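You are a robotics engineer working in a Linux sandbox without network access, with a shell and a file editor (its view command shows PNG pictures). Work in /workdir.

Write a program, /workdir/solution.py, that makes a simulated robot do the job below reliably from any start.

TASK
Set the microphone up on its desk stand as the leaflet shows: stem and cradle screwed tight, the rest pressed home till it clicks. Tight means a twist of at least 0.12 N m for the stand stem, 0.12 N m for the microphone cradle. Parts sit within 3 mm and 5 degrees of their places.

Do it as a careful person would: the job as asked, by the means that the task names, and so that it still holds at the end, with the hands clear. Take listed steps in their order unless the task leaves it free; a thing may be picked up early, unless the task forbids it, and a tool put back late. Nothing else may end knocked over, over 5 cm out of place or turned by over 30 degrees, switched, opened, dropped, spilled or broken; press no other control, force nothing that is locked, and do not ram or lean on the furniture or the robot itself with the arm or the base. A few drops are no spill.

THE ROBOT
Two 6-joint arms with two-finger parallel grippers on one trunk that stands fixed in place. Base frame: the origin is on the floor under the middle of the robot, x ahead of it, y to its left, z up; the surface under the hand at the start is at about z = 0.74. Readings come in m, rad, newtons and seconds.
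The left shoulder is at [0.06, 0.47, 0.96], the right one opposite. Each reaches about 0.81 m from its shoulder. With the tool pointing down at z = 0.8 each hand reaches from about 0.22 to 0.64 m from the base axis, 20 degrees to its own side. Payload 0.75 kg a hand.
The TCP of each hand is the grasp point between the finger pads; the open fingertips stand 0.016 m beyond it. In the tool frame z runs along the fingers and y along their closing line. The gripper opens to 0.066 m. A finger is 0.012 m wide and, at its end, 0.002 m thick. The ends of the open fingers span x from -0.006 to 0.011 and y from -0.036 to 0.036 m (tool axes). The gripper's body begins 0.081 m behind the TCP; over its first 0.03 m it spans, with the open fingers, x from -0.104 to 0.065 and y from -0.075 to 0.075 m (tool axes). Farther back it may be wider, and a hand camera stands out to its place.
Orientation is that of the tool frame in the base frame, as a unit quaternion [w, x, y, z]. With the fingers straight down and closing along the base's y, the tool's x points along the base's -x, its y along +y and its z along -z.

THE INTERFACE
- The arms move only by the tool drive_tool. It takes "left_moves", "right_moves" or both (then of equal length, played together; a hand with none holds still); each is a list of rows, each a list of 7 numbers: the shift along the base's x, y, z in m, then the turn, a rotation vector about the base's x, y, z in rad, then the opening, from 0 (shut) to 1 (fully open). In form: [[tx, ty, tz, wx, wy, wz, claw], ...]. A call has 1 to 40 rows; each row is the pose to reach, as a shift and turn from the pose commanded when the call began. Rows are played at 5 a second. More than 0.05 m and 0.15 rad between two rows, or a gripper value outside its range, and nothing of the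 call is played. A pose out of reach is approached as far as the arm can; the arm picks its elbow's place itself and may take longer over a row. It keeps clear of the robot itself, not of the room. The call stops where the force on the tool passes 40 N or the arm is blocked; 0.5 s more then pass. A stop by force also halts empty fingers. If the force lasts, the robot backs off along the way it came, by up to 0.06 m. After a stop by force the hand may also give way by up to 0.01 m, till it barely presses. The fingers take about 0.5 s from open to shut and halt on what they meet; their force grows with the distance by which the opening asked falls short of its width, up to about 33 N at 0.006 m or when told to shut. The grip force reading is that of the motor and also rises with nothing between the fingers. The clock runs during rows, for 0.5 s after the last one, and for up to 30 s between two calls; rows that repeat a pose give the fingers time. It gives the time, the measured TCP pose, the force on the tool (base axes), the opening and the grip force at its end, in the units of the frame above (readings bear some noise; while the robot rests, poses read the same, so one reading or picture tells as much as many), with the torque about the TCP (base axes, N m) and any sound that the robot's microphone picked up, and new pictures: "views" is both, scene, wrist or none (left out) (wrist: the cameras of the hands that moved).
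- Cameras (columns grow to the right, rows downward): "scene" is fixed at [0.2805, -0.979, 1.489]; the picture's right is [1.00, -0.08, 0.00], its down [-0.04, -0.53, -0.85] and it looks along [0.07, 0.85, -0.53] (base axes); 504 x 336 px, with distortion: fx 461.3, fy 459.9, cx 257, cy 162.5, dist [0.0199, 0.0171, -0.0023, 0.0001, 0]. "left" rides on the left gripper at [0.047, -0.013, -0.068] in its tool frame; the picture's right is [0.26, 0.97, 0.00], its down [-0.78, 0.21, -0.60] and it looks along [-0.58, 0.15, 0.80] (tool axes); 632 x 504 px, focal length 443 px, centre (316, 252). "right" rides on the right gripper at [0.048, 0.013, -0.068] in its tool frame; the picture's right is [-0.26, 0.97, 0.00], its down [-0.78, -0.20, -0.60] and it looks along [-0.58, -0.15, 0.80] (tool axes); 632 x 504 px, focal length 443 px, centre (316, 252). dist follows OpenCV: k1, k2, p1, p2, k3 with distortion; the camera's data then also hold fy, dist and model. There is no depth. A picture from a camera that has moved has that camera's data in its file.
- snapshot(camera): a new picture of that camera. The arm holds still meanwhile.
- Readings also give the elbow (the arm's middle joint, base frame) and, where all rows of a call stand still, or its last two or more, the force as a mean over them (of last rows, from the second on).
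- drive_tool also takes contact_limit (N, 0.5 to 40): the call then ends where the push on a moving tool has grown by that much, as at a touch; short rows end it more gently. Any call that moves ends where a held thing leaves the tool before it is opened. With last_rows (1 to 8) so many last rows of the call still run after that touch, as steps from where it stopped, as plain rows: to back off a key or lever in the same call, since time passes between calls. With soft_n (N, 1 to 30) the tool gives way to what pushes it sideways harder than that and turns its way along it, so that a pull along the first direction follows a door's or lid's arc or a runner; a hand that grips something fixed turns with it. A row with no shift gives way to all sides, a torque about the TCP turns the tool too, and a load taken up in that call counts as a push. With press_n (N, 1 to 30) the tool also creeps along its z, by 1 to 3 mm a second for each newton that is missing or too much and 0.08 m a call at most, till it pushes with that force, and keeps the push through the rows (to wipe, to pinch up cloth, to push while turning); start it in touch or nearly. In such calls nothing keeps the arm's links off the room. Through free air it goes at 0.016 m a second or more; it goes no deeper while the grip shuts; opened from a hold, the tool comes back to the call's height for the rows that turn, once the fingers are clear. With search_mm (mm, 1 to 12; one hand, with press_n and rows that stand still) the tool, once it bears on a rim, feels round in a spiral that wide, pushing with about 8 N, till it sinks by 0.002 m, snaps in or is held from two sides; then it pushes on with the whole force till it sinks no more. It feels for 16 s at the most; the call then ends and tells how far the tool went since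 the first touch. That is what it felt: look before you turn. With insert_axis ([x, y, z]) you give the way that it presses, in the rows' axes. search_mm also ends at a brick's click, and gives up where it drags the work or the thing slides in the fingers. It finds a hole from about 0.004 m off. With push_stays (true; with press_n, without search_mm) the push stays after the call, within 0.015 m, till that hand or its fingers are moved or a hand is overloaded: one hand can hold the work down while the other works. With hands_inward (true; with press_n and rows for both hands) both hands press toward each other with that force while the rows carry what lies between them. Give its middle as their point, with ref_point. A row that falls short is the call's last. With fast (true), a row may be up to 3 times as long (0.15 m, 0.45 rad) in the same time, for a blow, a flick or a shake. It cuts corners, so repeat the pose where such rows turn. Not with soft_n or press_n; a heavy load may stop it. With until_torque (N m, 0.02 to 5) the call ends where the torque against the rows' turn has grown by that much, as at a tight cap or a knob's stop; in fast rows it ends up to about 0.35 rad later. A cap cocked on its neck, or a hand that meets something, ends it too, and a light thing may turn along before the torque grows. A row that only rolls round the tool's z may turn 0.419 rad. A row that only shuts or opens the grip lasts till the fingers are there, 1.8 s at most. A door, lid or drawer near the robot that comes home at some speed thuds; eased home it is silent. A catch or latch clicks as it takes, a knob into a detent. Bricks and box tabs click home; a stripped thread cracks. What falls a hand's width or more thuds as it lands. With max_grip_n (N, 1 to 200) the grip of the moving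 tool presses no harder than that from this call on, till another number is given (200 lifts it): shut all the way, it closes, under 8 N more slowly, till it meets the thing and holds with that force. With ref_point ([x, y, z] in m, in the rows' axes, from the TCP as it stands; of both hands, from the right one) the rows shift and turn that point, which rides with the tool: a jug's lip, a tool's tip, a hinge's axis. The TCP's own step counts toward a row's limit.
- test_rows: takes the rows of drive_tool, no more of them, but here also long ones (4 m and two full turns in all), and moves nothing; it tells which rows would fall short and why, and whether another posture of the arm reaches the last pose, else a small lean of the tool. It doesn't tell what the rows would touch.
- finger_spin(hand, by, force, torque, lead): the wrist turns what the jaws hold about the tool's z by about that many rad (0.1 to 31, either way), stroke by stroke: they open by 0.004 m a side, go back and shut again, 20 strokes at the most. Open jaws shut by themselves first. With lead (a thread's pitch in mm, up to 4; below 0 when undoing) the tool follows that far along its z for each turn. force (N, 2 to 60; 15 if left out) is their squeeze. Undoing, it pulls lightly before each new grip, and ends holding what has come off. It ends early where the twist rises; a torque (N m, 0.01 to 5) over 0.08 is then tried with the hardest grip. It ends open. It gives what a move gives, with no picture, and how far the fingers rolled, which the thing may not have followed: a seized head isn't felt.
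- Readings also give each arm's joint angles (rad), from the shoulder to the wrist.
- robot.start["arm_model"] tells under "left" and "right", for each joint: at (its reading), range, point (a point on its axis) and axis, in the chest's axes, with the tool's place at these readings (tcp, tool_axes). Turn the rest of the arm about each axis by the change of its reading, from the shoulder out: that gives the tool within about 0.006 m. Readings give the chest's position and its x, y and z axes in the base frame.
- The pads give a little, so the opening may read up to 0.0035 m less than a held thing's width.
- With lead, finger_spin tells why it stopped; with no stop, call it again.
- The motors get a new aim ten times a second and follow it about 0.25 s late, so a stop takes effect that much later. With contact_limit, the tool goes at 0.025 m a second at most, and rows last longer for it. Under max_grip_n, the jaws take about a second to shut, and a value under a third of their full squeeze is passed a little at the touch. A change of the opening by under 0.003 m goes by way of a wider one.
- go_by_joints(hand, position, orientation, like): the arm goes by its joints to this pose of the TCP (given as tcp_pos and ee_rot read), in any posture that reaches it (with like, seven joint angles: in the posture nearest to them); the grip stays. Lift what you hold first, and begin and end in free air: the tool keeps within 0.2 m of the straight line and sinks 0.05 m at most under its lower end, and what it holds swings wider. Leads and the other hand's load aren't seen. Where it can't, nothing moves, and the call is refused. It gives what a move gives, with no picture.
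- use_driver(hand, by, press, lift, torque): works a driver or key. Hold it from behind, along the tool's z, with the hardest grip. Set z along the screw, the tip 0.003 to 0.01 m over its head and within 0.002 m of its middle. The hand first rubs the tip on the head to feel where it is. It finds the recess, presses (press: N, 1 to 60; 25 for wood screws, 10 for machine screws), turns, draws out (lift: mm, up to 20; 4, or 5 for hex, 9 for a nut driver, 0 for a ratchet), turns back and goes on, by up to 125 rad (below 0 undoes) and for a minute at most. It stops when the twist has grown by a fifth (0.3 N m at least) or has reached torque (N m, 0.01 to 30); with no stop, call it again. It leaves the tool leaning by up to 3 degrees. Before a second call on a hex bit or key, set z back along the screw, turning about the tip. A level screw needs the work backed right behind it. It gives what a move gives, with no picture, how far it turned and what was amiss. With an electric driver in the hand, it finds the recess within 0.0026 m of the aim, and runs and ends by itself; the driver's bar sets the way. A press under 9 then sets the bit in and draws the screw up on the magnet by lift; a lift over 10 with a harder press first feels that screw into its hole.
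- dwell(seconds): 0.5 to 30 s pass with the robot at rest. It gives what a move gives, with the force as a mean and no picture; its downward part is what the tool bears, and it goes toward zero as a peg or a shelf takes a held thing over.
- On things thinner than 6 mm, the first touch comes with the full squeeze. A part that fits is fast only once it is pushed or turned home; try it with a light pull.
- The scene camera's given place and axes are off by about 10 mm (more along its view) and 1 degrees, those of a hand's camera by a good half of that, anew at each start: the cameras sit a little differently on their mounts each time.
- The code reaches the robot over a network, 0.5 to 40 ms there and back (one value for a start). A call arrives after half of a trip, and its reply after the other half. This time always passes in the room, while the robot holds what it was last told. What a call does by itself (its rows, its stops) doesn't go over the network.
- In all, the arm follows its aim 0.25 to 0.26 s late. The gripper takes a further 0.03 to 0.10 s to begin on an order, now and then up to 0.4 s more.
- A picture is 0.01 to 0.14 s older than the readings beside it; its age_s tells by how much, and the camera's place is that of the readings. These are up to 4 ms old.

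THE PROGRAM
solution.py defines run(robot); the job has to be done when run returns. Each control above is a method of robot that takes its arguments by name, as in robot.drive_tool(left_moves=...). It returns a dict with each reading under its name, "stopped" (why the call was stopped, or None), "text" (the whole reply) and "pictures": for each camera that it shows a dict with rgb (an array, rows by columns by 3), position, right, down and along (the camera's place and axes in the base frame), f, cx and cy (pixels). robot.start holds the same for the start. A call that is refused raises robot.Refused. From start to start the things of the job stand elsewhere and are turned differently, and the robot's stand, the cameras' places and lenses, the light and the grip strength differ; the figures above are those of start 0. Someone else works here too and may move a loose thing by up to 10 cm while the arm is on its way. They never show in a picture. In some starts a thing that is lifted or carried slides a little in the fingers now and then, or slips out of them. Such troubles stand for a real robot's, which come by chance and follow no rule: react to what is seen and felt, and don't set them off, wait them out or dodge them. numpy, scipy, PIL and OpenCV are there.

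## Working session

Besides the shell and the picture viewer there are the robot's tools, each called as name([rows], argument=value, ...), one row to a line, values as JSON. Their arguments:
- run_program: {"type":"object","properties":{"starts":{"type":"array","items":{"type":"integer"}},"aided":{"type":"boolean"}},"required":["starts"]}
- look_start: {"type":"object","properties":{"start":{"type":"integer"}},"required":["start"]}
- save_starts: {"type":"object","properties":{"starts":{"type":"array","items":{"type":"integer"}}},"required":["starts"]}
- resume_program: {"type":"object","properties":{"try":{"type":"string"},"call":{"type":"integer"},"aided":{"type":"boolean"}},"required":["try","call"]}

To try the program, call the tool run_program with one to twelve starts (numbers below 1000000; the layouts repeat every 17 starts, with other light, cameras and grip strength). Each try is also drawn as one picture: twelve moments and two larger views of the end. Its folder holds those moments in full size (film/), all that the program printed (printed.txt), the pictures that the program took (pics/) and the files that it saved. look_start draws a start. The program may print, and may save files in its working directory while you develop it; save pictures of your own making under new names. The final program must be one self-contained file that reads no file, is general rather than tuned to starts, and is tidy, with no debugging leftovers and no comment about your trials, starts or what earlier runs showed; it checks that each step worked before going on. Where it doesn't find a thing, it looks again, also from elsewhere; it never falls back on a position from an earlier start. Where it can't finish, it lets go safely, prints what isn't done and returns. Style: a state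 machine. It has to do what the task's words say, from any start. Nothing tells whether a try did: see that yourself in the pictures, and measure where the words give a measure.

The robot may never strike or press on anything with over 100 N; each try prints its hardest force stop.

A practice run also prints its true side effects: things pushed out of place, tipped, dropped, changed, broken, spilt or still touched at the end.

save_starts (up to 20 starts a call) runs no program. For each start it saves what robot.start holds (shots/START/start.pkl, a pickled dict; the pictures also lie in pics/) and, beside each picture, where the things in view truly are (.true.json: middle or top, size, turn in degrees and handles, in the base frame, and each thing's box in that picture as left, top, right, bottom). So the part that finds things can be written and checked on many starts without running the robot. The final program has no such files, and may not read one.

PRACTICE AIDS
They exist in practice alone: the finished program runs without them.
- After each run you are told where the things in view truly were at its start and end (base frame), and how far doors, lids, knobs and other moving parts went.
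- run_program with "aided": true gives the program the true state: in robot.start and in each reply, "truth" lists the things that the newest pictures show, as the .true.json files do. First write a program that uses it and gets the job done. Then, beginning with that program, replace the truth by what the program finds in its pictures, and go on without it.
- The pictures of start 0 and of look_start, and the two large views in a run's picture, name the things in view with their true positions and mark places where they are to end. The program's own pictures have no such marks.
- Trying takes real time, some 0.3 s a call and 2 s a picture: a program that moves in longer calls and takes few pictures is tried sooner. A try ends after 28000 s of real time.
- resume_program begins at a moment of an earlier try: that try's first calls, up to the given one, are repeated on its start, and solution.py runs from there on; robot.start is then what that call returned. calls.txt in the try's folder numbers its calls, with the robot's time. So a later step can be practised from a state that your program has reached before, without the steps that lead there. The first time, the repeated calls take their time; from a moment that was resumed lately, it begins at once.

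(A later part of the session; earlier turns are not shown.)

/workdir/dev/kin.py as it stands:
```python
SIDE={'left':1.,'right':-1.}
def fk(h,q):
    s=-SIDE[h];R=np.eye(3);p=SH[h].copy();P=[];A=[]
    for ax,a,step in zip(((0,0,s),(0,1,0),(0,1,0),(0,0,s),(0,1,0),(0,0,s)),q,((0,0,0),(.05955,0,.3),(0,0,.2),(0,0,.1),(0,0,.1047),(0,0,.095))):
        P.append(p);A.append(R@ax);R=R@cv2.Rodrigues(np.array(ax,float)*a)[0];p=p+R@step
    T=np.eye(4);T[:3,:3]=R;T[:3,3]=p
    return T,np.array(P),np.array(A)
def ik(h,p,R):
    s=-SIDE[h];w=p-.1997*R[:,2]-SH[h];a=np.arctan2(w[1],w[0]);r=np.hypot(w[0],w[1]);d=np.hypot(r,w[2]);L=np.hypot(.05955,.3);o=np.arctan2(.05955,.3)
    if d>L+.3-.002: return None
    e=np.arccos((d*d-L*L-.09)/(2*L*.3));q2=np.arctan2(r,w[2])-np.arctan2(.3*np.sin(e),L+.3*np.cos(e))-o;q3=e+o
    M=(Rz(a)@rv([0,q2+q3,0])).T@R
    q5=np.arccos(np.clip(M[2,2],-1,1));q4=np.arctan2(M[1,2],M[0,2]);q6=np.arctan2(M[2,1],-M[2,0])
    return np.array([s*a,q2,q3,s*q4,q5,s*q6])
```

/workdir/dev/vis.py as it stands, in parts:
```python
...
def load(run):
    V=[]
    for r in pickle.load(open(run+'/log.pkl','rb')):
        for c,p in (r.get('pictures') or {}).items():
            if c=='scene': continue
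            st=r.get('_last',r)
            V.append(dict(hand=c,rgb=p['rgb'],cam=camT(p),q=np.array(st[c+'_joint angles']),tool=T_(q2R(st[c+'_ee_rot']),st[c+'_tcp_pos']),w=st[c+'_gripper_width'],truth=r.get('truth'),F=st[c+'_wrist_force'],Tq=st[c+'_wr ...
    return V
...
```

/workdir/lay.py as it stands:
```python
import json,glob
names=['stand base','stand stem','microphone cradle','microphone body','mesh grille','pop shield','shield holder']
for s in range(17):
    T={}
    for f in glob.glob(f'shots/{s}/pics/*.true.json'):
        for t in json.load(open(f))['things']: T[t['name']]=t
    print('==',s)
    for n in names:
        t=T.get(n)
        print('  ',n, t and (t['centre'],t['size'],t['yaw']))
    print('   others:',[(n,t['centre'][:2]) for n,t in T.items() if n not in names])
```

```bash
cd /workdir; cat dev/mot.py; cat dev/vis.py
```

```text
KP=np.array([43,265,227,10.4,37,10.4])
BAND=np.array([.0025,.0035,.0072,.0032,.003,.0027])
class MA:
    def __init__(s,robot,h,x,g=1.):
        s.r=robot;s.h=h;s.g=g;x=np.array(x);s.B=T_(p=SH[h])@tw(x[:6])@T_(p=-SH[h]);s.d=x[6:12]
        s.take(robot.start);s.e=s.play(s.q)[0];s.lost=np.ones(6,bool)
    def take(s,r):
        s.last=r;h=s.h;upd(r)
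        q=np.delete(r[h+'_joint angles'],2);T,P,A=fk(h,q);J=np.vstack([np.cross(A,T[:3,3]-P).T,A.T])
        e=np.r_[r[h+'_tcp_pos']-T[:3,3],logR(q2R(r[h+'_ee_rot'])@T[:3,:3].T)];W=np.array([3.]*3+[1.]*3)
        J=J*W[:,None];s.q=q+np.linalg.solve(J.T@J+np.eye(6),J.T@(W*e))
        s.F=np.array(r[h+'_wrist_force']);s.M=np.array(r[h+'_wrist_torque']);s.w=r[h+'_gripper_width']
    def play(s,q):
        T,P,A=fk(s.h,q);c=(T[:3,3]+P[4])/2
        m=-np.cross(A,c-P)[:,2]
        sag=-m*np.array([0,.039,.023,.03,.03,0])
        return sag,BAND+np.array([0,.5,0,0,0,0])*abs(sag)
    @property
    def Tt(s): return s.B@fk(s.h,s.q+s.d)[0]
    def solve(s,T):
        T=inv(s.B)@T;q=ik(s.h,T[:3,3],T[:3,:3]);assert q is not None,'unreachable'
        q=q-s.d
        return q
    def follow(s,Q,g=None,hold=0,push=None,**k):
        if g is not None:s.g=g
        q0=s.q.copy();c0=q0+s.e;C=fk(s.h,c0)[0];u=s.e-s.play(q0)[0];at=q0.copy();rows=[];cs=[];dirs=np.zeros(6)
        for q in Q:
            sag,w=s.play(q);mv=abs(q-at)>.0012
            dirs[mv]=np.sign(q-at)[mv];u=np.where(dirs!=0,w*dirs,u);at[mv]=q[mv]
            if push is not None:
                T,P,A=fk(s.h,q);t=np.cross(A,T[:3,3]-P)@push/KP;u=np.r_[(t+w*np.clip(t/w*2,-1,1))[:5],u[5]]
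            c=q+sag+u;N=fk(s.h,c)[0];cs.append(c)
            rows.append([*(N[:3,3]-C[:3,3]),*logR(N[:3,:3]@C[:3,:3].T),s.g])
        rows+=[rows[-1]]*hold
        r=s.r.drive_tool(**{s.h+'_moves':[[float(x) for x in a] for a in rows]},**k);LOG.append(dict(r));s.take(r)
        sag,w=s.play(s.q);moved=(abs(s.q-q0)>.004)&(dirs!=0)
        if push is not None and not r['stopped']: s.e=c-s.q
        elif r['stopped'] or 'press_n' in k:
            s.e=sag+np.where(moved,w*dirs,0)*.5;s.lost[:]=True
            if 'now the measured one' in r['text']: s.e=np.zeros(6)
        else:
            e=c-s.q;s.raw=e-sag-w*dirs
            e=np.where(moved,e+np.where(s.lost,1,.4)*(sag+w*dirs-e),e)
            s.e=np.clip(e,sag-w-.003,sag+w+.003);s.lost&=~moved
        return r
    def line(s,T1,step=.02,turn=.12,T0=None):
        T0=s.Tt if T0 is None else T0;d=T1[:3,3]-T0[:3,3];w=logR(T1[:3,:3]@T0[:3,:3].T)
        n=int(max(1,np.ceil(np.linalg.norm(d)/step),np.ceil(np.linalg.norm(w)/turn)))
        return [s.solve(T_(rv(w*i/n)@T0[:3,:3],T0[:3,3]+d*i/n)) for i in range(1,n+1)]
    def to(s,p,R=None,g=None,it=1,step=.02,tol=.001,quiet=False,**k):
        R=s.Tt[:3,:3] if R is None else R
        for i in range(it):
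            r=s.follow(s.line(T_(R,p),step),g,**k)
            if not quiet:s.rep('to',r,p,R)
            if np.linalg.norm((s.Tt[:3,3]-p)*[1,1,.3])<tol:break
        return r
    def grip(s,g,hold=1,**k):
        s.g=g;r=s.r.drive_tool(**{s.h+'_moves':[[0,0,0,0,0,0,g]]*(1+hold)},**k);LOG.append(dict(r));q=s.q;s.take(r);s.e=s.e+q-s.q
        return r
    def still(s,n=3,**k):
        r=s.r.drive_tool(**{s.h+'_moves':[[0,0,0,0,0,0,s.g]]*n},**k);LOG.append(dict(r));s.take(r);s.lost[:]=True
        s.e=np.zeros(6) if 'now the measured one' in r['text'] else s.play(s.q)[0]
        return r
    def rep(s,tag,r=None,p=None,R=None):
        r=r or s.last;T=s.Tt
        e=T[:3,3] if p is None else 'err %s %s'%(((T[:3,3]-p)*1e3).round(1),np.degrees(logR(T[:3,:3]@R.T)).round(1))
        print(len(LOG),'%.0f'%r['clock'],s.h[0],tag,e,'F',s.F,'T',s.M,'w',s.w,'q6 %.2f'%s.q[-1],extra(r)[:170])
    def look(s,*n,cam=None):
        r=s.r.snapshot(camera=cam or s.h);LOG.append(dict(r,_last={k:v for k,v in s.last.items() if k not in('pictures','truth')}));upd(r)
        print('    T',*[(k.split()[-1],TR[k]['centre'],TR[k]['yaw'],TR[k]['tilt']) for k in n])
def screw(A,c,z,hd,names,tq=.2,n=14,a=(-.6,.6),op=.5,F=8):
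    for i in range(n):
        p=np.array([*c,z])
        A.grip(op);A.to(p,toolR(hd,0,a[0]),quiet=True,it=2,tol=.002);A.grip(0)
        q=A.q.copy();Q=[q+[0,0,0,0,0,-SIDE[A.h]*x] for x in np.r_[0,0,np.arange(.1,a[1]-a[0]+.01,.1)]]
        r=A.follow(Q,push=np.array([0,0,-F]),until_torque=tq);print('turn',A.F[2],A.M[2],A.w,r['stopped'] or '',end='');A.look(*names)
        if r['stopped'] or abs(TR[BA]['yaw']+90)>8 or A.w<.005: return
def pure(A,a,step=.1,hold=0,**k):
    C=fk(A.h,A.q+A.e)[0];n=int(np.ceil(abs(a)/step));c=A.q+A.e;c[5]+=-SIDE[A.h]*a
    rows=[[0,0,0,*(C[:3,2]*a*(i+1)/n),A.g] for i in range(n)];rows+=[rows[-1]]*hold
    r=A.r.drive_tool(**{A.h+'_moves':[[float(x) for x in a] for a in rows]},**k);LOG.append(dict(r));A.take(r)
    A.e=np.zeros(6) if r['stopped'] else c-A.q
    return r
def screw(A,c,z,hd,names,tq=.2,n=14,a=(-.6,.6),op=.5,F=8):
    for i in range(n):
        p=np.array([*c,z])
        A.grip(op);A.to(p,toolR(hd,0,a[0]),quiet=True,it=2,tol=.002);A.grip(0)
        A.follow([A.q+[0,0,0,0,0,-SIDE[A.h]*.02]],push=np.array([0,0,-F]))
        r=pure(A,a[1]-a[0],until_torque=tq)
        print('turn',A.F[2],A.M[2],A.w,r['stopped'] or '',end='');A.look(*names)
        if r['stopped'] or abs(TR[BA]['yaw']+90)>8 or A.w<.005: return
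def jto(A,p,R,**k):
    q=A.solve(T_(R,p));n=int(np.ceil(abs(q-A.q).max()/.08))+1;Q=[A.q+(q-A.q)*i/n for i in range(1,n+1)]
    for i in range(0,n,38): r=A.follow(Q[i:i+38],**k)
    A.rep('jto',r,p,R)
import numpy as np, cv2, pickle, json, glob
from scipy.spatial.transform import Rotation as Ro
from scipy.optimize import least_squares
np.set_printoptions(precision=4, suppress=True, linewidth=170)
def rv(v): return cv2.Rodrigues(np.asarray(v,float))[0]
def logR(R): return Ro.from_matrix(R).as_rotvec()
def q2R(q): return Ro.from_quat([q[1],q[2],q[3],q[0]]).as_matrix()
def T_(R=np.eye(3),p=(0,0,0)):
    T=np.eye(4);T[:3,:3]=R;T[:3,3]=p;return T
def inv(T): return T_(T[:3,:3].T,-T[:3,:3].T@T[:3,3])
def tw(x): return T_(rv(x[3:6]),x[:3])
def ap(T,X): return X@T[:3,:3].T+T[:3,3]
def camT(p):
    R=np.stack([p['right'],p['down'],p['along']],1);u,_,v=np.linalg.svd(R);return T_(u@v,p['position'])
F=443.3;C=np.array([315.5,251.5])
def proj(X): return F*X[...,:2]/X[...,2:]+C
D0=dict(st_fr=14,st_fh=14,st_r=9,st_h=71,st_tr=4.6,st_top=81,
 bo_r=14.5,bo_h=86,bo_nr=11.5,bo_nh=97,bo_pr=2.7,bo_cr=7.5,bo_c0=108,bo_c1=117.5,bo_r1=42,bo_r2=76,bo_tr=6,bo_top=119,
 gr_r=17.5,gr_c=10,gr_h=40,gr_top=52,
 cr_r=21,cr_top=46,cr_b=14,cr_fr=12,cr_ir=15,cr_r1=25,cr_r2=37,cr_rr=21.7,
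 ba_r=55,ba_h=10,ba_c=16,ba_sr=4.6,ba_st=26,so_0=51,so_1=71,so_w=12,so_h=36,ho_a=3.7,ho_b=6.2,ho_c=61,
 hd_w=24,hd_h=24,sh_a=7,sh_b=8,sh_0=24.5,sh_1=64,sh_r=3.5,sh_R=42,sh_z=209,sh_t=4)
class Shape:
    def __init__(s): s.rings=[];s.limbs=[];s.lines=[];s.cyl=[];s.box=[]
    def cylinder(s,r,z0,z1,rings=(1,1),limb=1,kind=0):
        s.cyl.append((r,z0,z1))
        if limb:s.limbs.append((r,z0,r,z1))
        if rings[0]:s.rings.append((r,z0,0))
        if rings[1]:s.rings.append((r,z1,0))
    def cuboid(s,lo,hi,bottom=True):
        s.box.append((np.array(lo,float),np.array(hi,float)))
        c=[lo,hi]
        for ax in range(3):
            for i in (0,1):
                for j in (0,1):
                    a=np.zeros(3);b=np.zeros(3);o=[k for k in range(3) if k!=ax]
                    a[ax]=lo[ax];b[ax]=hi[ax];a[o[0]]=b[o[0]]=c[i][o[0]];a[o[1]]=b[o[1]]=c[j][o[1]]
                    if bottom or max(a[2],b[2])>lo[2]: s.lines.append((a,b))
    def samples(s,eye,N=None,step=2.5):
        "eye in mm; returns X,tangent,kind,(counts)"
        X=[];T=[];K=[];cnt=[];it=iter(N) if N else None
        def num(n):
            n=next(it) if it else max(2,int(n));cnt.append(n);return n
        for r,z,k in s.rings:
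            n=num(2*np.pi*r/step);a=np.arange(n)*2*np.pi/n
            X.append(np.c_[r*np.cos(a),r*np.sin(a),z+0*a]);T.append(np.c_[-np.sin(a),np.cos(a),0*a]);K+=[k]*n
        L=list(s.lines);d=np.hypot(eye[0],eye[1]);a0=np.arctan2(eye[1],eye[0])
        for r0,z0,r1,z1 in s.limbs:
            m=(r1-r0)/(z1-z0);c=np.clip((r0+m*(eye[2]-z0))/d,-1,1)
            for sg in(-1,1):
                a=a0+sg*np.arccos(c);e=np.array([np.cos(a),np.sin(a),0])
                L.append((r0*e+[0,0,z0],r1*e+[0,0,z1]))
        for a,b in L:
            l=np.linalg.norm(b-a);n=num(l/step);t=(np.arange(n)+.5)/n
            X.append(a+t[:,None]*(b-a));T.append(np.tile((b-a)/l,(n,1)));K+=[0]*n
        return np.vstack(X),np.vstack(T),np.array(K),cnt
    def hidden(s,eye,X,eps=.35):
        D=X-eye;h=np.zeros(len(X),bool)
        with np.errstate(all='ignore'):
            for r,z0,z1 in s.cyl:
                a=(D[:,:2]**2).sum(1);b=D[:,:2]@eye[:2];c=eye[:2]@eye[:2]-(r-eps)**2;q=np.sqrt(b*b-a*c)
                ta=(z0+eps-eye[2])/D[:,2];tb=(z1-eps-eye[2])/D[:,2]
                t0=np.maximum((-b-q)/a,np.minimum(ta,tb));t1=np.minimum((-b+q)/a,np.maximum(ta,tb))
                h|=(t0<t1)&(t0<1)&(t1>0)
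            for lo,hi in s.box:
                ta=(lo+eps-eye)/D;tb=(hi-eps-eye)/D
                t0=np.minimum(ta,tb).max(1);t1=np.maximum(ta,tb).min(1)
                h|=(t0<t1)&(t0<1)&(t1>0)
        return h
def shapes(d):
    g=type('d',(),d);S={}
    s=S['stem']=Shape();s.cylinder(g.st_fr,0,g.st_fh);s.cylinder(g.st_r,g.st_fh,g.st_h);s.cylinder(g.st_tr,g.st_h,g.st_top,(0,1))
    s=S['body']=Shape();s.cylinder(g.bo_r,0,g.bo_h);s.cylinder(g.bo_nr,g.bo_h,g.bo_nh,(0,1));s.cylinder(g.bo_pr,g.bo_nh,g.bo_c0,(0,0));s.cylinder(g.bo_cr,g.bo_c0,g.bo_c1,(1,0))
    s.cylinder(g.bo_tr,g.bo_c1,g.bo_top,(0,1),0)
    s.rings+=[(g.bo_r+.2,g.bo_r1,1),(g.bo_r+.2,g.bo_r2,1)]
    s=S['grille']=Shape();s.cylinder(g.gr_r,0,g.gr_h,(1,0));s.rings+=[(g.gr_r,g.gr_c,0)]
    a=np.radians([0,20,40,60,80]);r=g.gr_r*np.cos(a);z=g.gr_h+(g.gr_top-g.gr_h)*np.sin(a)
    for i in range(4): s.cyl.append((r[i+1],z[i],z[i+1]))
    s.dome=(g.gr_r,g.gr_h,g.gr_top-g.gr_h)
    s=S['cradle']=Shape();s.cylinder(g.cr_r,g.cr_b,g.cr_top);s.cylinder(g.cr_fr,0,g.cr_b,(1,0));s.rings+=[(g.cr_ir,g.cr_top,0),(g.cr_rr,g.cr_r1,2),(g.cr_rr,g.cr_r2,2)]
    s=S['base']=Shape();s.cylinder(g.ba_r,0,g.ba_h);s.cylinder(g.ba_sr,g.ba_c,g.ba_st);s.cuboid([g.so_0,-g.so_w,0],[g.so_1,g.so_w,g.so_h])
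    c=[np.array([g.ho_c+i*g.ho_a,j*g.ho_b,g.so_h]) for i,j in((1,1),(1,-1),(-1,-1),(-1,1))];s.lines+=[(c[i],c[i-1]) for i in range(4)]
    s=S['holder']=Shape();s.cuboid([-g.hd_w,-g.hd_w,0],[g.hd_w,g.hd_w,g.hd_h])
    s=S['shield']=Shape();s.cuboid([-g.sh_a,-g.sh_b,g.sh_0],[g.sh_a,g.sh_b,g.sh_1]);s.cylinder(g.sh_r,g.sh_1,g.sh_z-g.sh_R,(0,0));s.hoop=(g.sh_R-g.sh_t,g.sh_t,g.sh_z)
    return S
def samples(s,eye,N=None,step=2.5):
    X,T,K,cnt=s.samples(eye,N,step)
    if hasattr(s,'dome'):
        r,z,h=s.dome;sc=np.array([r,r,h]);e=(eye-[0,0,z])/sc;d=np.linalg.norm(e);e=e/d
        u=np.cross([0,0,1],e);u/=np.linalg.norm(u);v=np.cross(e,u);a=np.linspace(.15,np.pi-.15,20)[:,None];k=np.sqrt(1-1/d**2)
        P=(e/d+k*(u*np.cos(a)+v*np.sin(a)))*sc+[0,0,z];t=(-u*np.sin(a)+v*np.cos(a))*sc
        X=np.vstack([X,P]);T=np.vstack([T,t/np.linalg.norm(t,axis=1)[:,None]]);K=np.r_[K,[0]*20]
    if hasattr(s,'hoop'):
        R,t,z=s.hoop;a=np.arange(60)*2*np.pi/60;rad=np.c_[0*a,np.cos(a),np.sin(a)];tan=np.c_[0*a,-np.sin(a),np.cos(a)];P=R*rad+[0,0,z]
        n=np.cross(tan,P-eye);n/=np.linalg.norm(n,axis=1)[:,None];n*=np.sign((n*rad).sum(1))[:,None]
        X=np.vstack([X,P+t*n]);T=np.vstack([T,tan]);K=np.r_[K,[0]*60]
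    return X,T,K,cnt
NAMES={'stand stem':'stem','microphone body':'body','mesh grille':'grille','microphone cradle':'cradle','stand base':'base','shield holder':'holder','pop shield':'shield'}
def true_poses(things):
    P={}
    for t in things:
        n=NAMES.get(t['name'])
        if not n: continue
        R=rv([0,0,np.radians(t['yaw'])]);p=np.array([*t['centre'][:2],0.74])
        if n=='base': p-=R@[0.008,0,0]
        P[n]=T_(R,p)
    return P
def finger_mask(rgb):
    g=cv2.GaussianBlur(rgb,(0,0),2).max(2)
    return None
def profiles(img,u,n,L):
    t=np.c_[-n[:,1],n[:,0]];s=np.arange(-L-2,L+3)
    P=0
    for o in(-1.5,0,1.5):
        m=(u[:,None]+s[None,:,None]*n[:,None]+o*t[:,None]).astype(np.float32)
        P=P+cv2.remap(img,m[...,0],m[...,1],cv2.INTER_LINEAR,borderMode=cv2.BORDER_REPLICATE)
    return P/3
def edges(img,u,n,K,L):
    P=profiles(img,u,n,L);Y=P.mean(2)
    g=np.linalg.norm(P[:,3:-1]-P[:,1:-3],axis=2)/1.73
    dark=np.minimum(Y[:,4:],Y[:,:-4])-Y[:,2:-2]
    red=P[...,0]-P[...,1];red=cv2.GaussianBlur(red,(7,1),1.5)[:,2:-2]*.5
    g=np.where(K[:,None]==1,dark,np.where(K[:,None]==2,red,g))
    c=g/(Y[:,2:-2]+30)
    pk=np.zeros_like(g,bool);pk[:,1:-1]=(g[:,1:-1]>=g[:,:-2])&(g[:,1:-1]>g[:,2:])&(g[:,1:-1]>2.5)
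    s=np.arange(-L,L+1);sc=pk*c/(c+.08)*np.exp(-.5*(s/(.7*L))**2)
    i=sc.argmax(1);r=np.arange(len(u));ok=sc[r,i]>0;i=np.clip(i,1,2*L-1)
    a,b,e=g[r,i-1],g[r,i],g[r,i+1]
    return s[i]+np.clip(.5*(a-e)/np.minimum(a-2*b+e,-1e-6),-.5,.5),ok*np.maximum(c[r,i],0)/(np.maximum(c[r,i],0)+.08)
def visible(S,poses,cam,name,mask,step=2.5):
    To=inv(cam)@poses[name];eye=inv(To)[:3,3]*1e3
    X,T,K,cnt=samples(S[name],eye,None,step);Xc=ap(To,X*1e-3);ok=Xc[:,2]>.03
    u=proj(Xc);t=proj(ap(To,(X+T)*1e-3))-u;l=np.linalg.norm(t,axis=1);n=np.c_[-t[:,1],t[:,0]]/(l[:,None]+1e-9)
    ok&=(u>4).all(1)&(u<[627,499]).all(1)&(l*Xc[:,2]/F>.25e-3)
    for m in poses:
        A=inv(poses[m]);ok&=~S[m].hidden(ap(A,cam[:3,3])*1e3,ap(A@poses[name],X*1e-3)*1e3)
    ui=np.clip(np.nan_to_num(u),0,[631,503]).astype(int);ok&=~mask[ui[:,1],ui[:,0]]
    return X,u,n,K,ok,cnt
def fingers_from(rgbs):
    m=np.max([cv2.GaussianBlur(r,(0,0),2).max(2) for r in rgbs],0)<75
    return cv2.dilate(m.astype(np.uint8),np.ones((9,9),np.uint8))>0
def draw(rgb,S,poses,cam,mask,col=(0,255,0),sc=1,im=None):
    if im is None: im=cv2.resize((255*(rgb[...,::-1]/255.)**.7).astype(np.uint8),None,fx=sc,fy=sc,interpolation=cv2.INTER_CUBIC)
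    for nme in poses:
        X,u,n,K,ok,_=visible(S,poses,cam,nme,mask,1.5)
        for p in ((u[ok]+.5)*sc).astype(int): im[p[1],p[0]]=col
    return im
def load(run):
    V=[]
    for r in pickle.load(open(run+'/log.pkl','rb')):
        for c,p in (r.get('pictures') or {}).items():
            if c=='scene': continue
            st=r.get('_last',r)
            V.append(dict(hand=c,rgb=p['rgb'],cam=camT(p),q=np.array(st[c+'_joint angles']),tool=T_(q2R(st[c+'_ee_rot']),st[c+'_tcp_pos']),w=st[c+'_gripper_width'],truth=r.get('truth'),F=st[c+'_wrist_force'],Tq=st[c+'_wrist_torque']))
    return V
def tile(ims,cols,out):
    h,w=ims[0].shape[:2];ims=ims+[0*ims[0]]*(-len(ims)%cols)
    cv2.imwrite(out,np.vstack([np.hstack(ims[i:i+cols]) for i in range(0,len(ims),cols)]))
def response(rgb,tol):
    im=cv2.GaussianBlur(rgb.astype(np.float32),(0,0),1.0)
    gx=cv2.Sobel(im,-1,1,0)/4;gy=cv2.Sobel(im,-1,0,1)/4
    a,b,c=[(x).mean(2) for x in(gx*gx,gx*gy,gy*gy)]
    a,b,c=[cv2.GaussianBlur(x,(0,0),1.0) for x in(a,b,c)]
    m=np.sqrt(np.hypot(a-c,2*b));ang=np.arctan2(2*b,a-c);cn=np.maximum(m-2,0)/(im.mean(2)+30);s=cn/(cn+.08)
    out=[]
    for k in range(12):
        r=(s*np.maximum(0,np.cos(ang-k*np.pi/6))**3).astype(np.float32)
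        if tol>1:
            r=cv2.GaussianBlur(cv2.dilate(r,cv2.getStructuringElement(cv2.MORPH_ELLIPSE,(2*tol-1,)*2)),(0,0),tol*.5)
        out.append(r-.6*cv2.blur(r,(41,41)))
    return np.array(out)
def obin(n): return np.round(np.arctan2(n[:,1],n[:,0])*12/np.pi).astype(int)%12
def coarse(rgb,S,P,cam,mask,sig=(.007,.007,.007,.05,.05,.04),seed=0):
    rng=np.random.default_rng(seed);Xs=[];B=[]
    for nme in P:
        X,u,n,K,ok,_=visible(S,P,cam,nme,mask&False,4);Xs.append(ap(inv(cam)@P[nme],X[ok]*1e-3));B.append(obin(n[ok]))
    X=np.vstack(Xs);B=np.concatenate(B)
    if len(X)<20: return cam
    sig=np.array(sig);pop=rng.normal(size=(4000,6))*sig
    for tol,sg in((8,.25),(8,.15),(5,.12),(5,.08),(3,.05),(3,.03),(2,.02)):
        R=response(rgb,tol)*~mask
        Rm=Ro.from_rotvec(pop[:,3:]).as_matrix();u=proj(np.einsum('nij,kj->nki',Rm,X)+pop[:,None,:3])
        ui=np.round(u).astype(int);ins=(ui>=0).all(2)&(ui<[632,504]).all(2);ui=np.clip(ui,0,[631,503])
        sc=(R[B[None],ui[...,1],ui[...,0]]*ins).mean(1)-.002*((pop/sig)**2).sum(1)
        el=pop[np.argsort(-sc)[:40]];best=el[0]
        i=rng.integers(0,40,(3,1500));nz=rng.normal(size=(1500,6))*sig*sg
        nz[:,:3]*=3;c=X.mean(0);comp=np.cross(c,nz[:,:3])/(c@c);nz[:,3:]-=comp
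        pop=np.vstack([el,el[i[0]//2]+nz])
    return cam@inv(tw(best))
def twistJ(Xc,n):
    z=Xc[:,2:];g=F/z*np.c_[n,-(n*Xc[:,:2]).sum(1,keepdims=True)/z]
    return np.c_[g,np.cross(Xc,g)]
def refine(rgb,S,P,cam,mask,cam0=None,Ls=(8,6,4,3,3)):
    img=cv2.GaussianBlur(rgb.astype(np.float32),(0,0),.7);cam0=cam if cam0 is None else cam0
    for L in Ls:
        J=[];d=[];w=[];obs=[]
        for nme in P:
            X,u,n,K,ok,cnt=visible(S,P,cam,nme,mask)
            if ok.sum()<3: continue
            dd,ww=edges(img,u[ok],n[ok],K[ok],L);J.append(twistJ(ap(inv(cam)@P[nme],X[ok]*1e-3),n[ok]));d.append(dd);w.append(ww)
            obs.append((nme,cnt,ok,u[ok]+dd[:,None]*n[ok],n[ok],ww))
        if not J: return cam,[],np.eye(6)*1e-9,0
        J=np.vstack(J);d=np.concatenate(d);w=np.concatenate(w);x=np.zeros(6)
        e=inv(cam)@cam0;x0=np.r_[e[:3,3],logR(e[:3,:3])];Pi=np.diag(1/np.array([.015]*3+[.08]*3)**2)
        for c in(L*.6,L*.4,L*.3,L*.25,L*.25):
            W=w/(1+((d-J@x)/c)**2)**2*.5;H=J.T@(J*W[:,None]);x=np.linalg.solve(H+Pi,J.T@(W*d)+Pi@x0)
        cam=cam@inv(tw(x))
    return cam,obs,H,float(np.mean(W)*2)
```

```bash
cd /workdir; python lay.py; cat dev/t9.py; cat dev/t7.py; ls runs/025_start11 runs/025_start11/pics; python -c "
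import pickle;print(pickle.load(open('dev/fit1.pkl','rb'))[1])"
```

```text
== 0
   stand base ([0.44, 0.022, 0.758], [0.126, 0.11, 0.036], -90.0)
   stand stem ([0.481, 0.239, 0.78], [0.028, 0.028, 0.081], -10.0)
   microphone cradle ([0.312, -0.148, 0.763], [0.044, 0.043, 0.046], 145.0)
   microphone body ([0.344, -0.064, 0.799], [0.03, 0.029, 0.119], 163.0)
   mesh grille ([0.54, 0.062, 0.766], [0.036, 0.036, 0.052], -33.0)
   pop shield ([0.413, 0.164, 0.869], [0.016, 0.084, 0.243], -58.0)
   shield holder ([0.413, 0.164, 0.752], [0.048, 0.048, 0.024], -58.0)
   others: [('new valve', [0.45, 0.32]), ('thumb nut', [0.456, 0.427]), ('cassette album', [0.435, -0.335]), ('valve holder', [0.45, 0.32]), ('brown mailer left inner wall', [0.265, -0.373]), ('valve guard', [0.456, 0.495]), ('milky valve', [0.456, 0.469]), ('preamp gain knob', [0.413, 0.431]), ('brown mailer left wall top', [0.265, -0.413])]
== 1
   stand base ([0.44, 0.022, 0.758], [0.126, 0.11, 0.036], -90.0)
   stand stem ([0.409, 0.164, 0.78], [0.028, 0.028, 0.081], 84.0)
   microphone cradle ([0.286, 0.028, 0.763], [0.044, 0.043, 0.046], 50.0)
   microphone body ([0.293, -0.108, 0.799], [0.03, 0.029, 0.119], 72.0)
   mesh grille ([0.527, 0.168, 0.766], [0.036, 0.036, 0.052], 5.0)
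   pop shield ([0.578, 0.093, 0.869], [0.016, 0.084, 0.243], -68.0)
   shield holder ([0.578, 0.093, 0.752], [0.048, 0.048, 0.024], -68.0)
   others: [('new valve', [0.45, 0.32]), ('valve holder', [0.45, 0.32]), ('preamp gain knob', [0.413, 0.431]), ('milky valve', [0.456, 0.469]), ('valve guard', [0.456, 0.495]), ('cassette album', [0.435, -0.335]), ('valve', [0.456, 0.521]), ('thumb nut', [0.456, 0.563])]
== 2
   stand base ([0.49, 0.072, 0.758], [0.126, 0.11, 0.036], -90.0)
   stand stem ([0.596, 0.161, 0.78], [0.028, 0.028, 0.081], 35.0)
   microphone cradle ([0.308, 0.058, 0.763], [0.044, 0.043, 0.046], 142.0)
   microphone body ([0.382, 0.07, 0.799], [0.03, 0.029, 0.119], 178.0)
   mesh grille ([0.361, -0.081, 0.766], [0.036, 0.036, 0.052], -131.0)
   pop shield ([0.439, 0.202, 0.869], [0.016, 0.084, 0.243], -48.0)
   shield holder ([0.439, 0.202, 0.752], [0.048, 0.048, 0.024], -48.0)
   others: [('thumb nut', [0.506, 0.613]), ('new valve', [0.5, 0.37]), ('valve holder', [0.5, 0.37]), ('valve guard', [0.506, 0.545]), ('milky valve', [0.506, 0.519]), ('preamp gain knob', [0.463, 0.481]), ('valve', [0.506, 0.571]), ('cassette album', [0.485, -0.285])]
== 3
   stand base ([0.49, -0.078, 0.758], [0.126, 0.11, 0.036], -90.0)
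   stand stem ([0.464, -0.267, 0.78], [0.028, 0.028, 0.081], -80.0)
   microphone cradle ([0.386, -0.007, 0.763], [0.044, 0.043, 0.046], 41.0)
   microphone body ([0.394, -0.177, 0.799], [0.03, 0.029, 0.119], 175.0)
   mesh grille ([0.548, 0.103, 0.766], [0.036, 0.036, 0.052], -54.0)
   pop shield ([0.598, 0.024, 0.869], [0.016, 0.084, 0.243], -68.0)
   shield holder ([0.598, 0.024, 0.752], [0.048, 0.048, 0.024], -68.0)
   others: [('thumb nut', [0.506, 0.327]), ('new valve', [0.5, 0.22]), ('valve holder', [0.5, 0.22]), ('valve guard', [0.506, 0.395]), ('preamp gain knob', [0.463, 0.331]), ('valve', [0.506, 0.421]), ('valve preamp', [0.53, 0.395])]
== 4
   stand base ([0.44, -0.128, 0.758], [0.126, 0.11, 0.036], -90.0)
   stand stem ([0.406, -0.258, 0.78], [0.028, 0.028, 0.081], -138.0)
   microphone cradle ([0.308, -0.127, 0.763], [0.044, 0.043, 0.046], 148.0)
   microphone body ([0.538, -0.263, 0.799], [0.03, 0.029, 0.119], -134.0)
   mesh grille ([0.396, -0.02, 0.766], [0.036, 0.036, 0.052], 164.0)
   pop shield ([0.504, 0.045, 0.869], [0.016, 0.084, 0.243], -33.0)
   shield holder ([0.504, 0.045, 0.752], [0.048, 0.048, 0.024], -33.0)
   others: [('new valve', [0.45, 0.17]), ('thumb nut', [0.456, 0.277]), ('valve holder', [0.45, 0.17]), ('preamp gain knob', [0.413, 0.281]), ('milky valve', [0.456, 0.319]), ('valve guard', [0.456, 0.345])]
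== 5
   stand base ([0.44, -0.128, 0.758], [0.126, 0.11, 0.036], -90.0)
   stand stem ([0.496, -0.011, 0.78], [0.028, 0.028, 0.081], -37.0)
   microphone cradle ([0.575, -0.226, 0.763], [0.044, 0.043, 0.046], 5.0)
   microphone body ([0.328, -0.008, 0.799], [0.03, 0.029, 0.119], -114.0)
   mesh grille ([0.3, -0.227, 0.766], [0.036, 0.036, 0.052], 59.0)
   pop shield ([0.579, -0.045, 0.869], [0.016, 0.084, 0.243], -56.0)
   shield holder ([0.579, -0.045, 0.752], [0.048, 0.048, 0.024], -56.0)
   others: [('thumb nut', [0.456, 0.277]), ('new valve', [0.45, 0.17]), ('valve holder', [0.45, 0.17]), ('cassette album', [0.435, -0.485]), ('valve guard', [0.456, 0.345]), ('milky valve', [0.456, 0.319]), ('preamp gain knob', [0.413, 0.281]), ('valve', [0.456, 0.371]), ('valve preamp', [0.48, 0.345])]
== 6
   stand base ([0.44, -0.028, 0.758], [0.126, 0.11, 0.036], -90.0)
   stand stem ([0.535, 0.212, 0.78], [0.028, 0.028, 0.081], -17.0)
   microphone cradle ([0.588, -0.049, 0.763], [0.044, 0.043, 0.046], 168.0)
   microphone body ([0.625, -0.136, 0.799], [0.03, 0.029, 0.119], 174.0)
   mesh grille ([0.328, -0.178, 0.766], [0.036, 0.036, 0.052], -19.0)
   pop shield ([0.468, 0.143, 0.869], [0.016, 0.084, 0.243], -70.0)
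   shield holder ([0.468, 0.143, 0.752], [0.048, 0.048, 0.024], -70.0)
   others: [('thumb nut', [0.456, 0.377]), ('valve guard', [0.456, 0.445]), ('valve', [0.456, 0.471]), ('scrap tray', [0.47, 0.625]), ('cassette album', [0.435, -0.385]), ('milky valve', [0.456, 0.419]), ('brown mailer left inner wall', [0.265, -0.423]), ('valve preamp', [0.48, 0.445])]
== 7
   stand base ([0.44, -0.028, 0.758], [0.126, 0.11, 0.036], -90.0)
   stand stem ([0.496, -0.196, 0.78], [0.028, 0.028, 0.081], 165.0)
   microphone cradle ([0.523, 0.114, 0.763], [0.044, 0.043, 0.046], 15.0)
   microphone body ([0.335, 0.076, 0.799], [0.03, 0.029, 0.119], -157.0)
   mesh grille ([0.315, -0.097, 0.766], [0.036, 0.036, 0.052], -105.0)
   pop shield ([0.414, 0.107, 0.869], [0.016, 0.084, 0.243], -31.0)
   shield holder ([0.414, 0.107, 0.752], [0.048, 0.048, 0.024], -31.0)
   others: [('new valve', [0.45, 0.27]), ('valve holder', [0.45, 0.27]), ('valve guard', [0.456, 0.445]), ('milky valve', [0.456, 0.419]), ('preamp gain knob', [0.413, 0.381]), ('cassette album', [0.435, -0.385]), ('valve', [0.456, 0.471]), ('brown mailer left inner wall', [0.265, -0.423]), ('valve preamp', [0.48, 0.445])]
== 8
   stand base ([0.44, 0.022, 0.758], [0.126, 0.11, 0.036], -90.0)
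   stand stem ([0.443, -0.104, 0.78], [0.028, 0.028, 0.081], 54.0)
   microphone cradle ([0.339, 0.019, 0.763], [0.044, 0.043, 0.046], 153.0)
   microphone body ([0.423, 0.128, 0.799], [0.03, 0.029, 0.119], -54.0)
   mesh grille ([0.543, 0.016, 0.766], [0.036, 0.036, 0.052], 132.0)
   pop shield ([0.574, 0.101, 0.869], [0.016, 0.084, 0.243], -39.0)
   shield holder ([0.574, 0.101, 0.752], [0.048, 0.048, 0.024], -39.0)
   others: [('new valve', [0.45, 0.32]), ('thumb nut', [0.456, 0.427]), ('valve holder', [0.45, 0.32]), ('preamp gain knob', [0.413, 0.431]), ('milky valve', [0.456, 0.469]), ('valve guard', [0.456, 0.495]), ('cassette album', [0.435, -0.335])]
== 9
   stand base ([0.49, -0.128, 0.758], [0.126, 0.11, 0.036], -90.0)
   stand stem ([0.37, 0.029, 0.78], [0.028, 0.028, 0.081], -51.0)
   microphone cradle ([0.335, -0.163, 0.763], [0.044, 0.043, 0.046], 38.0)
   microphone body ([0.589, -0.225, 0.799], [0.03, 0.029, 0.119], -130.0)
   mesh grille ([0.636, -0.145, 0.766], [0.036, 0.036, 0.052], -166.0)
   pop shield ([0.524, -0.005, 0.869], [0.016, 0.084, 0.243], -27.0)
   shield holder ([0.524, -0.005, 0.752], [0.048, 0.048, 0.024], -27.0)
   others: [('thumb nut', [0.506, 0.277]), ('new valve', [0.5, 0.17]), ('valve holder', [0.5, 0.17]), ('valve guard', [0.506, 0.345]), ('cassette album', [0.485, -0.485]), ('brown mailer left inner wall', [0.315, -0.523]), ('valve preamp', [0.53, 0.345]), ('brown mailer left wall top', [0.315, -0.563])]
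== 10
   stand base ([0.44, -0.078, 0.758], [0.126, 0.11, 0.036], -90.0)
   stand stem ([0.576, 0.062, 0.78], [0.028, 0.028, 0.081], -5.0)
   microphone cradle ([0.562, -0.182, 0.763], [0.044, 0.043, 0.046], -75.0)
   microphone body ([0.379, -0.181, 0.799], [0.03, 0.029, 0.119], 117.0)
   mesh grille ([0.305, -0.075, 0.766], [0.036, 0.036, 0.052], -112.0)
   pop shield ([0.425, 0.097, 0.869], [0.016, 0.084, 0.243], -60.0)
   shield holder ([0.425, 0.097, 0.752], [0.048, 0.048, 0.024], -60.0)
   others: [('new valve', [0.45, 0.22]), ('cassette album', [0.435, -0.435]), ('valve holder', [0.45, 0.22]), ('brown mailer left inner wall', [0.265, -0.473]), ('valve guard', [0.456, 0.395]), ('milky valve', [0.456, 0.369]), ('preamp gain knob', [0.413, 0.331])]
== 11
   stand base ([0.44, -0.078, 0.758], [0.126, 0.11, 0.036], -90.0)
   stand stem ([0.336, -0.196, 0.78], [0.028, 0.028, 0.081], 71.0)
   microphone cradle ([0.588, -0.213, 0.763], [0.044, 0.043, 0.046], -63.0)
   microphone body ([0.444, -0.204, 0.799], [0.03, 0.029, 0.119], -64.0)
   mesh grille ([0.575, 0.025, 0.766], [0.036, 0.036, 0.052], -119.0)
   pop shield ([0.447, 0.076, 0.869], [0.016, 0.084, 0.243], -7.0)
   shield holder ([0.447, 0.076, 0.752], [0.048, 0.048, 0.024], -7.0)
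   others: [('new valve', [0.45, 0.22]), ('valve holder', [0.45, 0.22]), ('milky valve', [0.456, 0.369]), ('preamp gain knob', [0.413, 0.331]), ('valve guard', [0.456, 0.395]), ('cassette album', [0.435, -0.435]), ('valve', [0.456, 0.421])]
== 12
   stand base ([0.44, 0.022, 0.758], [0.126, 0.11, 0.036], -90.0)
   stand stem ([0.315, 0.055, 0.78], [0.028, 0.028, 0.081], -27.0)
   microphone cradle ([0.561, -0.055, 0.763], [0.044, 0.043, 0.046], -27.0)
   microphone body ([0.483, 0.14, 0.799], [0.03, 0.029, 0.119], 121.0)
   mesh grille ([0.292, 0.14, 0.766], [0.036, 0.036, 0.052], 41.0)
   pop shield ([0.451, 0.211, 0.869], [0.016, 0.084, 0.243], -67.0)
   shield holder ([0.451, 0.211, 0.752], [0.048, 0.048, 0.024], -67.0)
   others: [('thumb nut', [0.456, 0.563]), ('new valve', [0.45, 0.32]), ('valve guard', [0.456, 0.495]), ('valve holder', [0.45, 0.32]), ('milky valve', [0.456, 0.469]), ('preamp gain knob', [0.413, 0.431]), ('valve', [0.456, 0.521]), ('valve preamp', [0.48, 0.495])]
== 13
   stand base ([0.44, 0.022, 0.758], [0.126, 0.11, 0.036], -90.0)
   stand stem ([0.441, -0.124, 0.78], [0.028, 0.028, 0.081], -164.0)
   microphone cradle ([0.367, -0.112, 0.763], [0.044, 0.043, 0.046], 107.0)
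   microphone body ([0.596, -0.134, 0.799], [0.03, 0.029, 0.119], -121.0)
   mesh grille ([0.341, 0.177, 0.766], [0.036, 0.036, 0.052], 114.0)
   pop shield ([0.501, 0.163, 0.869], [0.016, 0.084, 0.243], -22.0)
   shield holder ([0.501, 0.163, 0.752], [0.048, 0.048, 0.024], -22.0)
   others: [('cassette album', [0.435, -0.335]), ('brown mailer left inner wall', [0.265, -0.373]), ('brown mailer left wall top', [0.265, -0.413]), ('new valve', [0.45, 0.32]), ('brown mailer left outer wall', [0.265, -0.454]), ('brown mailer left back ear', [0.358, -0.47]), ('valve holder', [0.45, 0.32])]
== 14
   stand base ([0.49, 0.072, 0.758], [0.126, 0.11, 0.036], -90.0)
   stand stem ([0.571, 0.233, 0.78], [0.028, 0.028, 0.081], -68.0)
   microphone cradle ([0.364, -0.009, 0.763], [0.044, 0.043, 0.046], -68.0)
   microphone body ([0.558, -0.108, 0.799], [0.03, 0.029, 0.119], 34.0)
   mesh grille ([0.59, 0.077, 0.766], [0.036, 0.036, 0.052], -131.0)
   pop shield ([0.426, 0.204, 0.869], [0.016, 0.084, 0.243], -43.0)
   shield holder ([0.426, 0.204, 0.752], [0.048, 0.048, 0.024], -43.0)
   others: [('cassette album', [0.485, -0.285]), ('brown mailer left inner wall', [0.315, -0.323]), ('new valve', [0.5, 0.37]), ('brown mailer left wall top', [0.315, -0.363]), ('valve holder', [0.5, 0.37]), ('brown mailer left outer wall', [0.315, -0.404]), ('brown mailer left back ear', [0.408, -0.42])]
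== 15
   stand base ([0.49, -0.028, 0.758], [0.126, 0.11, 0.036], -90.0)
   stand stem ([0.411, 0.193, 0.78], [0.028, 0.028, 0.081], -175.0)
   microphone cradle ([0.62, -0.135, 0.763], [0.044, 0.043, 0.046], 4.0)
   microphone body ([0.353, -0.167, 0.799], [0.03, 0.029, 0.119], 84.0)
   mesh grille ([0.351, 0.084, 0.766], [0.036, 0.036, 0.052], 113.0)
   pop shield ([0.51, 0.17, 0.869], [0.016, 0.084, 0.243], -35.0)
   shield holder ([0.51, 0.17, 0.752], [0.048, 0.048, 0.024], -35.0)
   others: [('thumb nut', [0.506, 0.513]), ('new valve', [0.5, 0.27]), ('valve holder', [0.5, 0.27]), ('valve guard', [0.506, 0.445]), ('preamp gain knob', [0.463, 0.381]), ('milky valve', [0.506, 0.419]), ('cassette album', [0.485, -0.385]), ('valve', [0.506, 0.471])]
== 16
   stand base ([0.44, -0.028, 0.758], [0.126, 0.11, 0.036], -90.0)
   stand stem ([0.376, 0.161, 0.78], [0.028, 0.028, 0.081], -131.0)
   microphone cradle ([0.429, -0.163, 0.763], [0.044, 0.043, 0.046], -44.0)
   microphone body ([0.593, -0.066, 0.799], [0.03, 0.029, 0.119], -178.0)
   mesh grille ([0.501, 0.185, 0.766], [0.036, 0.036, 0.052], 65.0)
   pop shield ([0.484, 0.084, 0.869], [0.016, 0.084, 0.243], -76.0)
   shield holder ([0.484, 0.084, 0.752], [0.048, 0.048, 0.024], -76.0)
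   others: [('thumb nut', [0.456, 0.513]), ('new valve', [0.45, 0.27]), ('valve holder', [0.45, 0.27]), ('valve guard', [0.456, 0.445]), ('milky valve', [0.456, 0.419]), ('preamp gain knob', [0.413, 0.381]), ('cassette album', [0.435, -0.385]), ('valve preamp', [0.48, 0.445])]
from t7 import *
for h in('left','right'):
    E=np.array([inv(v['tool'])@v['cam'] for k in G if k[1]==h for v in G[k]])
    Rm=Ro.from_matrix(E[:,:3,:3]).mean();print(h,E[:,:3,3].mean(0)*1e3,E[:,:3,3].std(0)*1e3,Rm.as_rotvec().round(5).tolist(),np.degrees((Rm.inv()*Ro.from_matrix(E[:,:3,:3])).as_rotvec().std(0)));print(Rm.as_matrix())
    M=T_(Rm.as_matrix(),E[:,:3,3].mean(0))
    for k in G:
        if k[1]==h:
            print('  ',k,np.mean([(inv(v['tool'])@v['cam'])[:3,3] for v in G[k]],0)*1e3)
            for v in G[k]: v['rd']=v['cam']@inv(M);v['M']=M;v['qq']=ik(h,v['rd'][:3,3],v['rd'][:3,:3])
    print('  joints vs cam',np.std([v['qq']-v['qr'] for k in G if k[1]==h for v in G[k] if v['qq'] is not None],0))
    print('  fk(joints) vs cam',np.std([fk(h,v['qr'])[0][:3,3]-v['rd'][:3,3] for k in G if k[1]==h for v in G[k]],0)*1e3)
def adj(T):
    R,p=T[:3,:3],T[:3,3];A=np.zeros((6,6));A[:3,:3]=A[3:,3:]=R;A[:3,3:]=np.cross(p,R.T).T;return A
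STEP=((0,0,0),(.05955,0,.3),(0,0,.2),(0,0,.1),(0,0,.1047),(0,0,.095))
def model(h,v,x):
    q=v['qq'] if v['qq'] is not None else v['qr'];s=-SIDE[h];T=T_(p=SH[h]);J=np.zeros((6,48))
    for j,ax in enumerate(((0,0,s),(0,1,0),(0,1,0),(0,0,s),(0,1,0),(0,0,s))):
        T=T@tw(x[6*j:6*j+6]);A=adj(T);J[:,6*j:6*j+6]=A;J[:,42+j]=A[:,3:]@ax*v['g'][j]
        T=T@T_(rv(np.array(ax)*(q[j]+x[42+j]*v['g'][j])))@T_(p=STEP[j])
    T=T@inv(fk(h,q)[0])@v['cam']@tw(x[36:42]);J[:,36:42]=adj(T)
    e=inv(T)@v['fit'];return np.r_[e[:3,3],logR(e[:3,:3])],adj(inv(T))@J
def prior(lt,la,bt,ba,g):
    s=np.tile([lt]*3+[np.radians(la)]*3,7).reshape(7,6);s[0]=[bt]*3+[np.radians(ba)]*3
    for j,o in enumerate((.8,.6,.7,2.2,1.4,2.2)): s[j,5 if j in(0,3,5) else 4]=np.radians(o)
    s[6]=[.004,.004,.006,.006,.006,.005]
    return np.r_[s.ravel(),np.radians(g*np.array([0,.3,1,2,2,2]))+1e-9]
def fit(h,V,sig):
    x=np.zeros(48)
    for it in range(4):
        H=np.diag(sig**-2.);b=-x/sig**2
        for v in V:
            e,J=model(h,v,x);r=v['W']@e;J=v['W']@J;w=1/np.sqrt(1+r@r/20) if it else 1;H+=w*J.T@J;b+=w*J.T@r
        x+=np.linalg.solve(H,b)
    return x
if __name__=='__main__':
  for pr in[(1e-6,1e-4,1e-6,1e-4,0),(1e-6,1e-4,.003,.3,0),(1e-6,1e-4,.003,.3,.1),(.001,1e-4,.003,.3,.1),(.001,.1,.003,.3,.1),(.002,.2,.002,.2,.1),(.002,.01,.002,.01,.1),(.004,.01,.002,.01,.1),(.0005,.2,.002,.2,.1)]:
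    E=[];C=0
    for k,V in G.items():
        for f in range(3):
            x=fit(k[1],V[f::3],prior(*pr))
            for i,v in enumerate(V):
                if i%3!=f: e=model(k[1],v,x)[0];E.append(e);C+=min(((v['W']@e)**2).sum(),60)
    E=np.array(E);print(pr,round(C/len(E),1),np.median(abs(E),0)[:3]*1e3,np.degrees(np.median(abs(E),0)[3:]))
  X={k:fit(k[1],V,prior(.002,.1,.003,.3,.1)) for k,V in G.items()}
  pickle.dump({k:(x,G[k][0]['M']) for k,x in X.items()},open('calX.pkl','wb'))
  A=np.array(list(X.values()));print((A[:,:42].reshape(-1,7,6)*([1e3]*3+[57.3]*3)).mean(0).round(2));print((A[:,:42].reshape(-1,7,6)*([1e3]*3+[57.3]*3)).std(0).round(2));print(np.degrees(A[:,42:]))
from vis import *
SH={'left':np.array([0.06,0.47,0.96]),'right':np.array([0.06,-0.47,0.96])}
def Rz(a): return rv([0,0,a])
exec(open('kin.py').read())
G=pickle.load(open('calG.pkl','rb'))
def grav(h,q):
    T,P,A=fk(h,q);pts=[(P[1]+.68*(P[2]-P[1]),.79,1),(P[2]+.53*(P[3]-P[2]),.32,2),(P[3]+.5*(P[4]-P[3]),.41,3),(P[4]+.46*(P[5]-P[4]),.115,4),(ap(T,np.array([0,0,-.125])),.25,5),(ap(T,np.array([-.034,0,-.105])),.42,5),(ap(T,np.array([0,0,-.05])),.17,5)]
    return np.array([sum(A[j]@np.cross(c-P[j],[0,0,-9.81*m]) for c,m,l in pts if l>=j) for j in range(6)])
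for key,V in G.items():
    for v in V:
        v['q6']=ik(key[1],v['tool'][:3,3],v['tool'][:3,:3]);v['qr']=v['q'][[0,1,3,4,5,6]]
        if v['q6'] is None: v['q6']=v['qr']
        v['g']=grav(key[1],v['q6']);v['F0']=fk(key[1],v['q6'])[0]
        Cv=np.linalg.inv(v['H']*2+np.eye(6))+np.diag(np.array([2e-4]*3+[5e-4]*3)**2);v['W']=np.linalg.cholesky(np.linalg.inv(Cv)).T
def errs(key,x,mode):
    h=key[1];out=[]
    for v in G[key]:
        q=v['q6'];dq=x[:6].copy()
        if 'g' in mode: dq+=x[12:18]*v['g']
        if 's' in mode: dq+=x[18:24]*(q-[.9,.4,1.3,0,1.4,0])
        if 'b' in mode: dq+=x[30:36]*np.tanh(v['g']/.03)
        c=fk(h,q+dq)[0]@inv(v['F0'])@v['cam']@tw(x[6:12])
        if 'w' in mode: c=tw(x[24:30])@c
        e=inv(c)@v['fit'];out.append(np.r_[e[:3,3],logR(e[:3,:3])])
    return np.array(out)
if __name__=='__main__':
  for mode in('o','g','gs','gb'):
    print('mode',mode)
    for key in G:
        sig=np.r_[[.05]*6,[.01]*3,[.015]*3,[.05]*6,[.05]*6,[.01]*6,[.03]*6]
        f=lambda x:np.r_[np.concatenate([v['W']@e for v,e in zip(G[key],errs(key,x*sig,mode))]),x]
        r=least_squares(f,np.zeros(36),loss='soft_l1',max_nfev=12);x=r.x*sig;e=errs(key,x,mode)
        print(key,len(e),'cost',round(r.cost),'rms',np.median(abs(e),0)[:3]*1e3,np.degrees(np.median(abs(e),0)[3:]))
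        print('    off',np.degrees(x[:6]).round(2),'mnt',(x[6:9]*1e3).round(1),np.degrees(x[9:12]).round(2),'\n    g',np.degrees(x[12:18]).round(2),'s',x[18:24].round(3),'b',np.degrees(x[30:]).round(2))
runs/025_start11:
calls.txt
film
film.png
log.pkl
pics
printed.txt
solution.py

runs/025_start11/pics:
544_right.json
544_right.png
549_right.json
549_right.png
551_right.json
551_right.png
553_right.json
553_right.png
556_right.json
556_right.png
558_right.json
558_right.png
560_right.json
560_right.png
564_right.json
564_right.png
{'st_fr': np.float64(14.14568348677178), 'st_fh': np.float64(15.432583589581638), 'st_r': np.float64(8.910479409992563), 'st_h': np.float64(69.27474291434922), 'st_tr': np.float64(3.9960303572360862), 'st_top': np.float64(80.93529666455903), 'bo_r': np.float64(14.869572250779166), 'bo_h': np.float64(84.72195403163708), 'bo_nr': np.float64(11.80558731100322), 'bo_nh': np.float64(94.79258718784176), 'bo_pr': np.float64(2.7318892918687623), 'bo_cr': np.float64(7.836158845058865), 'bo_c0': np.float64(106.67211226537819), 'bo_c1': np.float64(117.49999999999896), 'bo_r1': np.float64(39.65309079645215), 'bo_r2': np.float64(73.70994696961043), 'bo_tr': np.float64(5.8376149101624515), 'bo_top': np.float64(118.7370191730558), 'gr_r': np.float64(17.99225128660888), 'gr_c': np.float64(11.613243522315608), 'gr_h': np.float64(40.9605737779361), 'gr_top': np.float64(52.111683818683126), 'cr_r': np.float64(21.92086540064551), 'cr_top': np.float64(45.76577521147716), 'cr_b': np.float64(17.763408456045163), 'cr_fr': np.float64(14.376703176391489), 'cr_ir': np.float64(14.841779967247083), 'cr_r1': np.float64(27.28674138106343), 'cr_r2': np.float64(38.30192596601896), 'cr_rr': np.float64(22.437775271804576), 'ba_r': np.float64(54.94658329731353), 'ba_h': np.float64(12.379915846646638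), 'ba_c': np.float64(20.073233759870256), 'ba_sr': np.float64(5.005822755210418), 'ba_st': np.float64(29.301491055445652), 'so_0': np.float64(49.478011885701626), 'so_1': np.float64(70.84985397640853), 'so_w': np.float64(10.694218733654594), 'so_h': np.float64(35.06093482101959), 'ho_a': np.float64(3.483507281671949), 'ho_b': np.float64(5.421230519917553), 'ho_c': np.float64(60.09074351983793), 'hd_w': np.float64(23.81257009289814), 'hd_h': np.float64(23.81495407632534), 'sh_a': np.float64(7.3469029494352025), 'sh_b': np.float64(7.723121098101455), 'sh_0': np.float64(24.65794796754749), 'sh_1': np.float64(62.828725944252795), 'sh_r': np.float64(3.2542625812435024), 'sh_R': np.float64(41.68204840334041), 'sh_z': np.float64(209.07161223791033), 'sh_t': np.float64(3.1305849540934627)}
```

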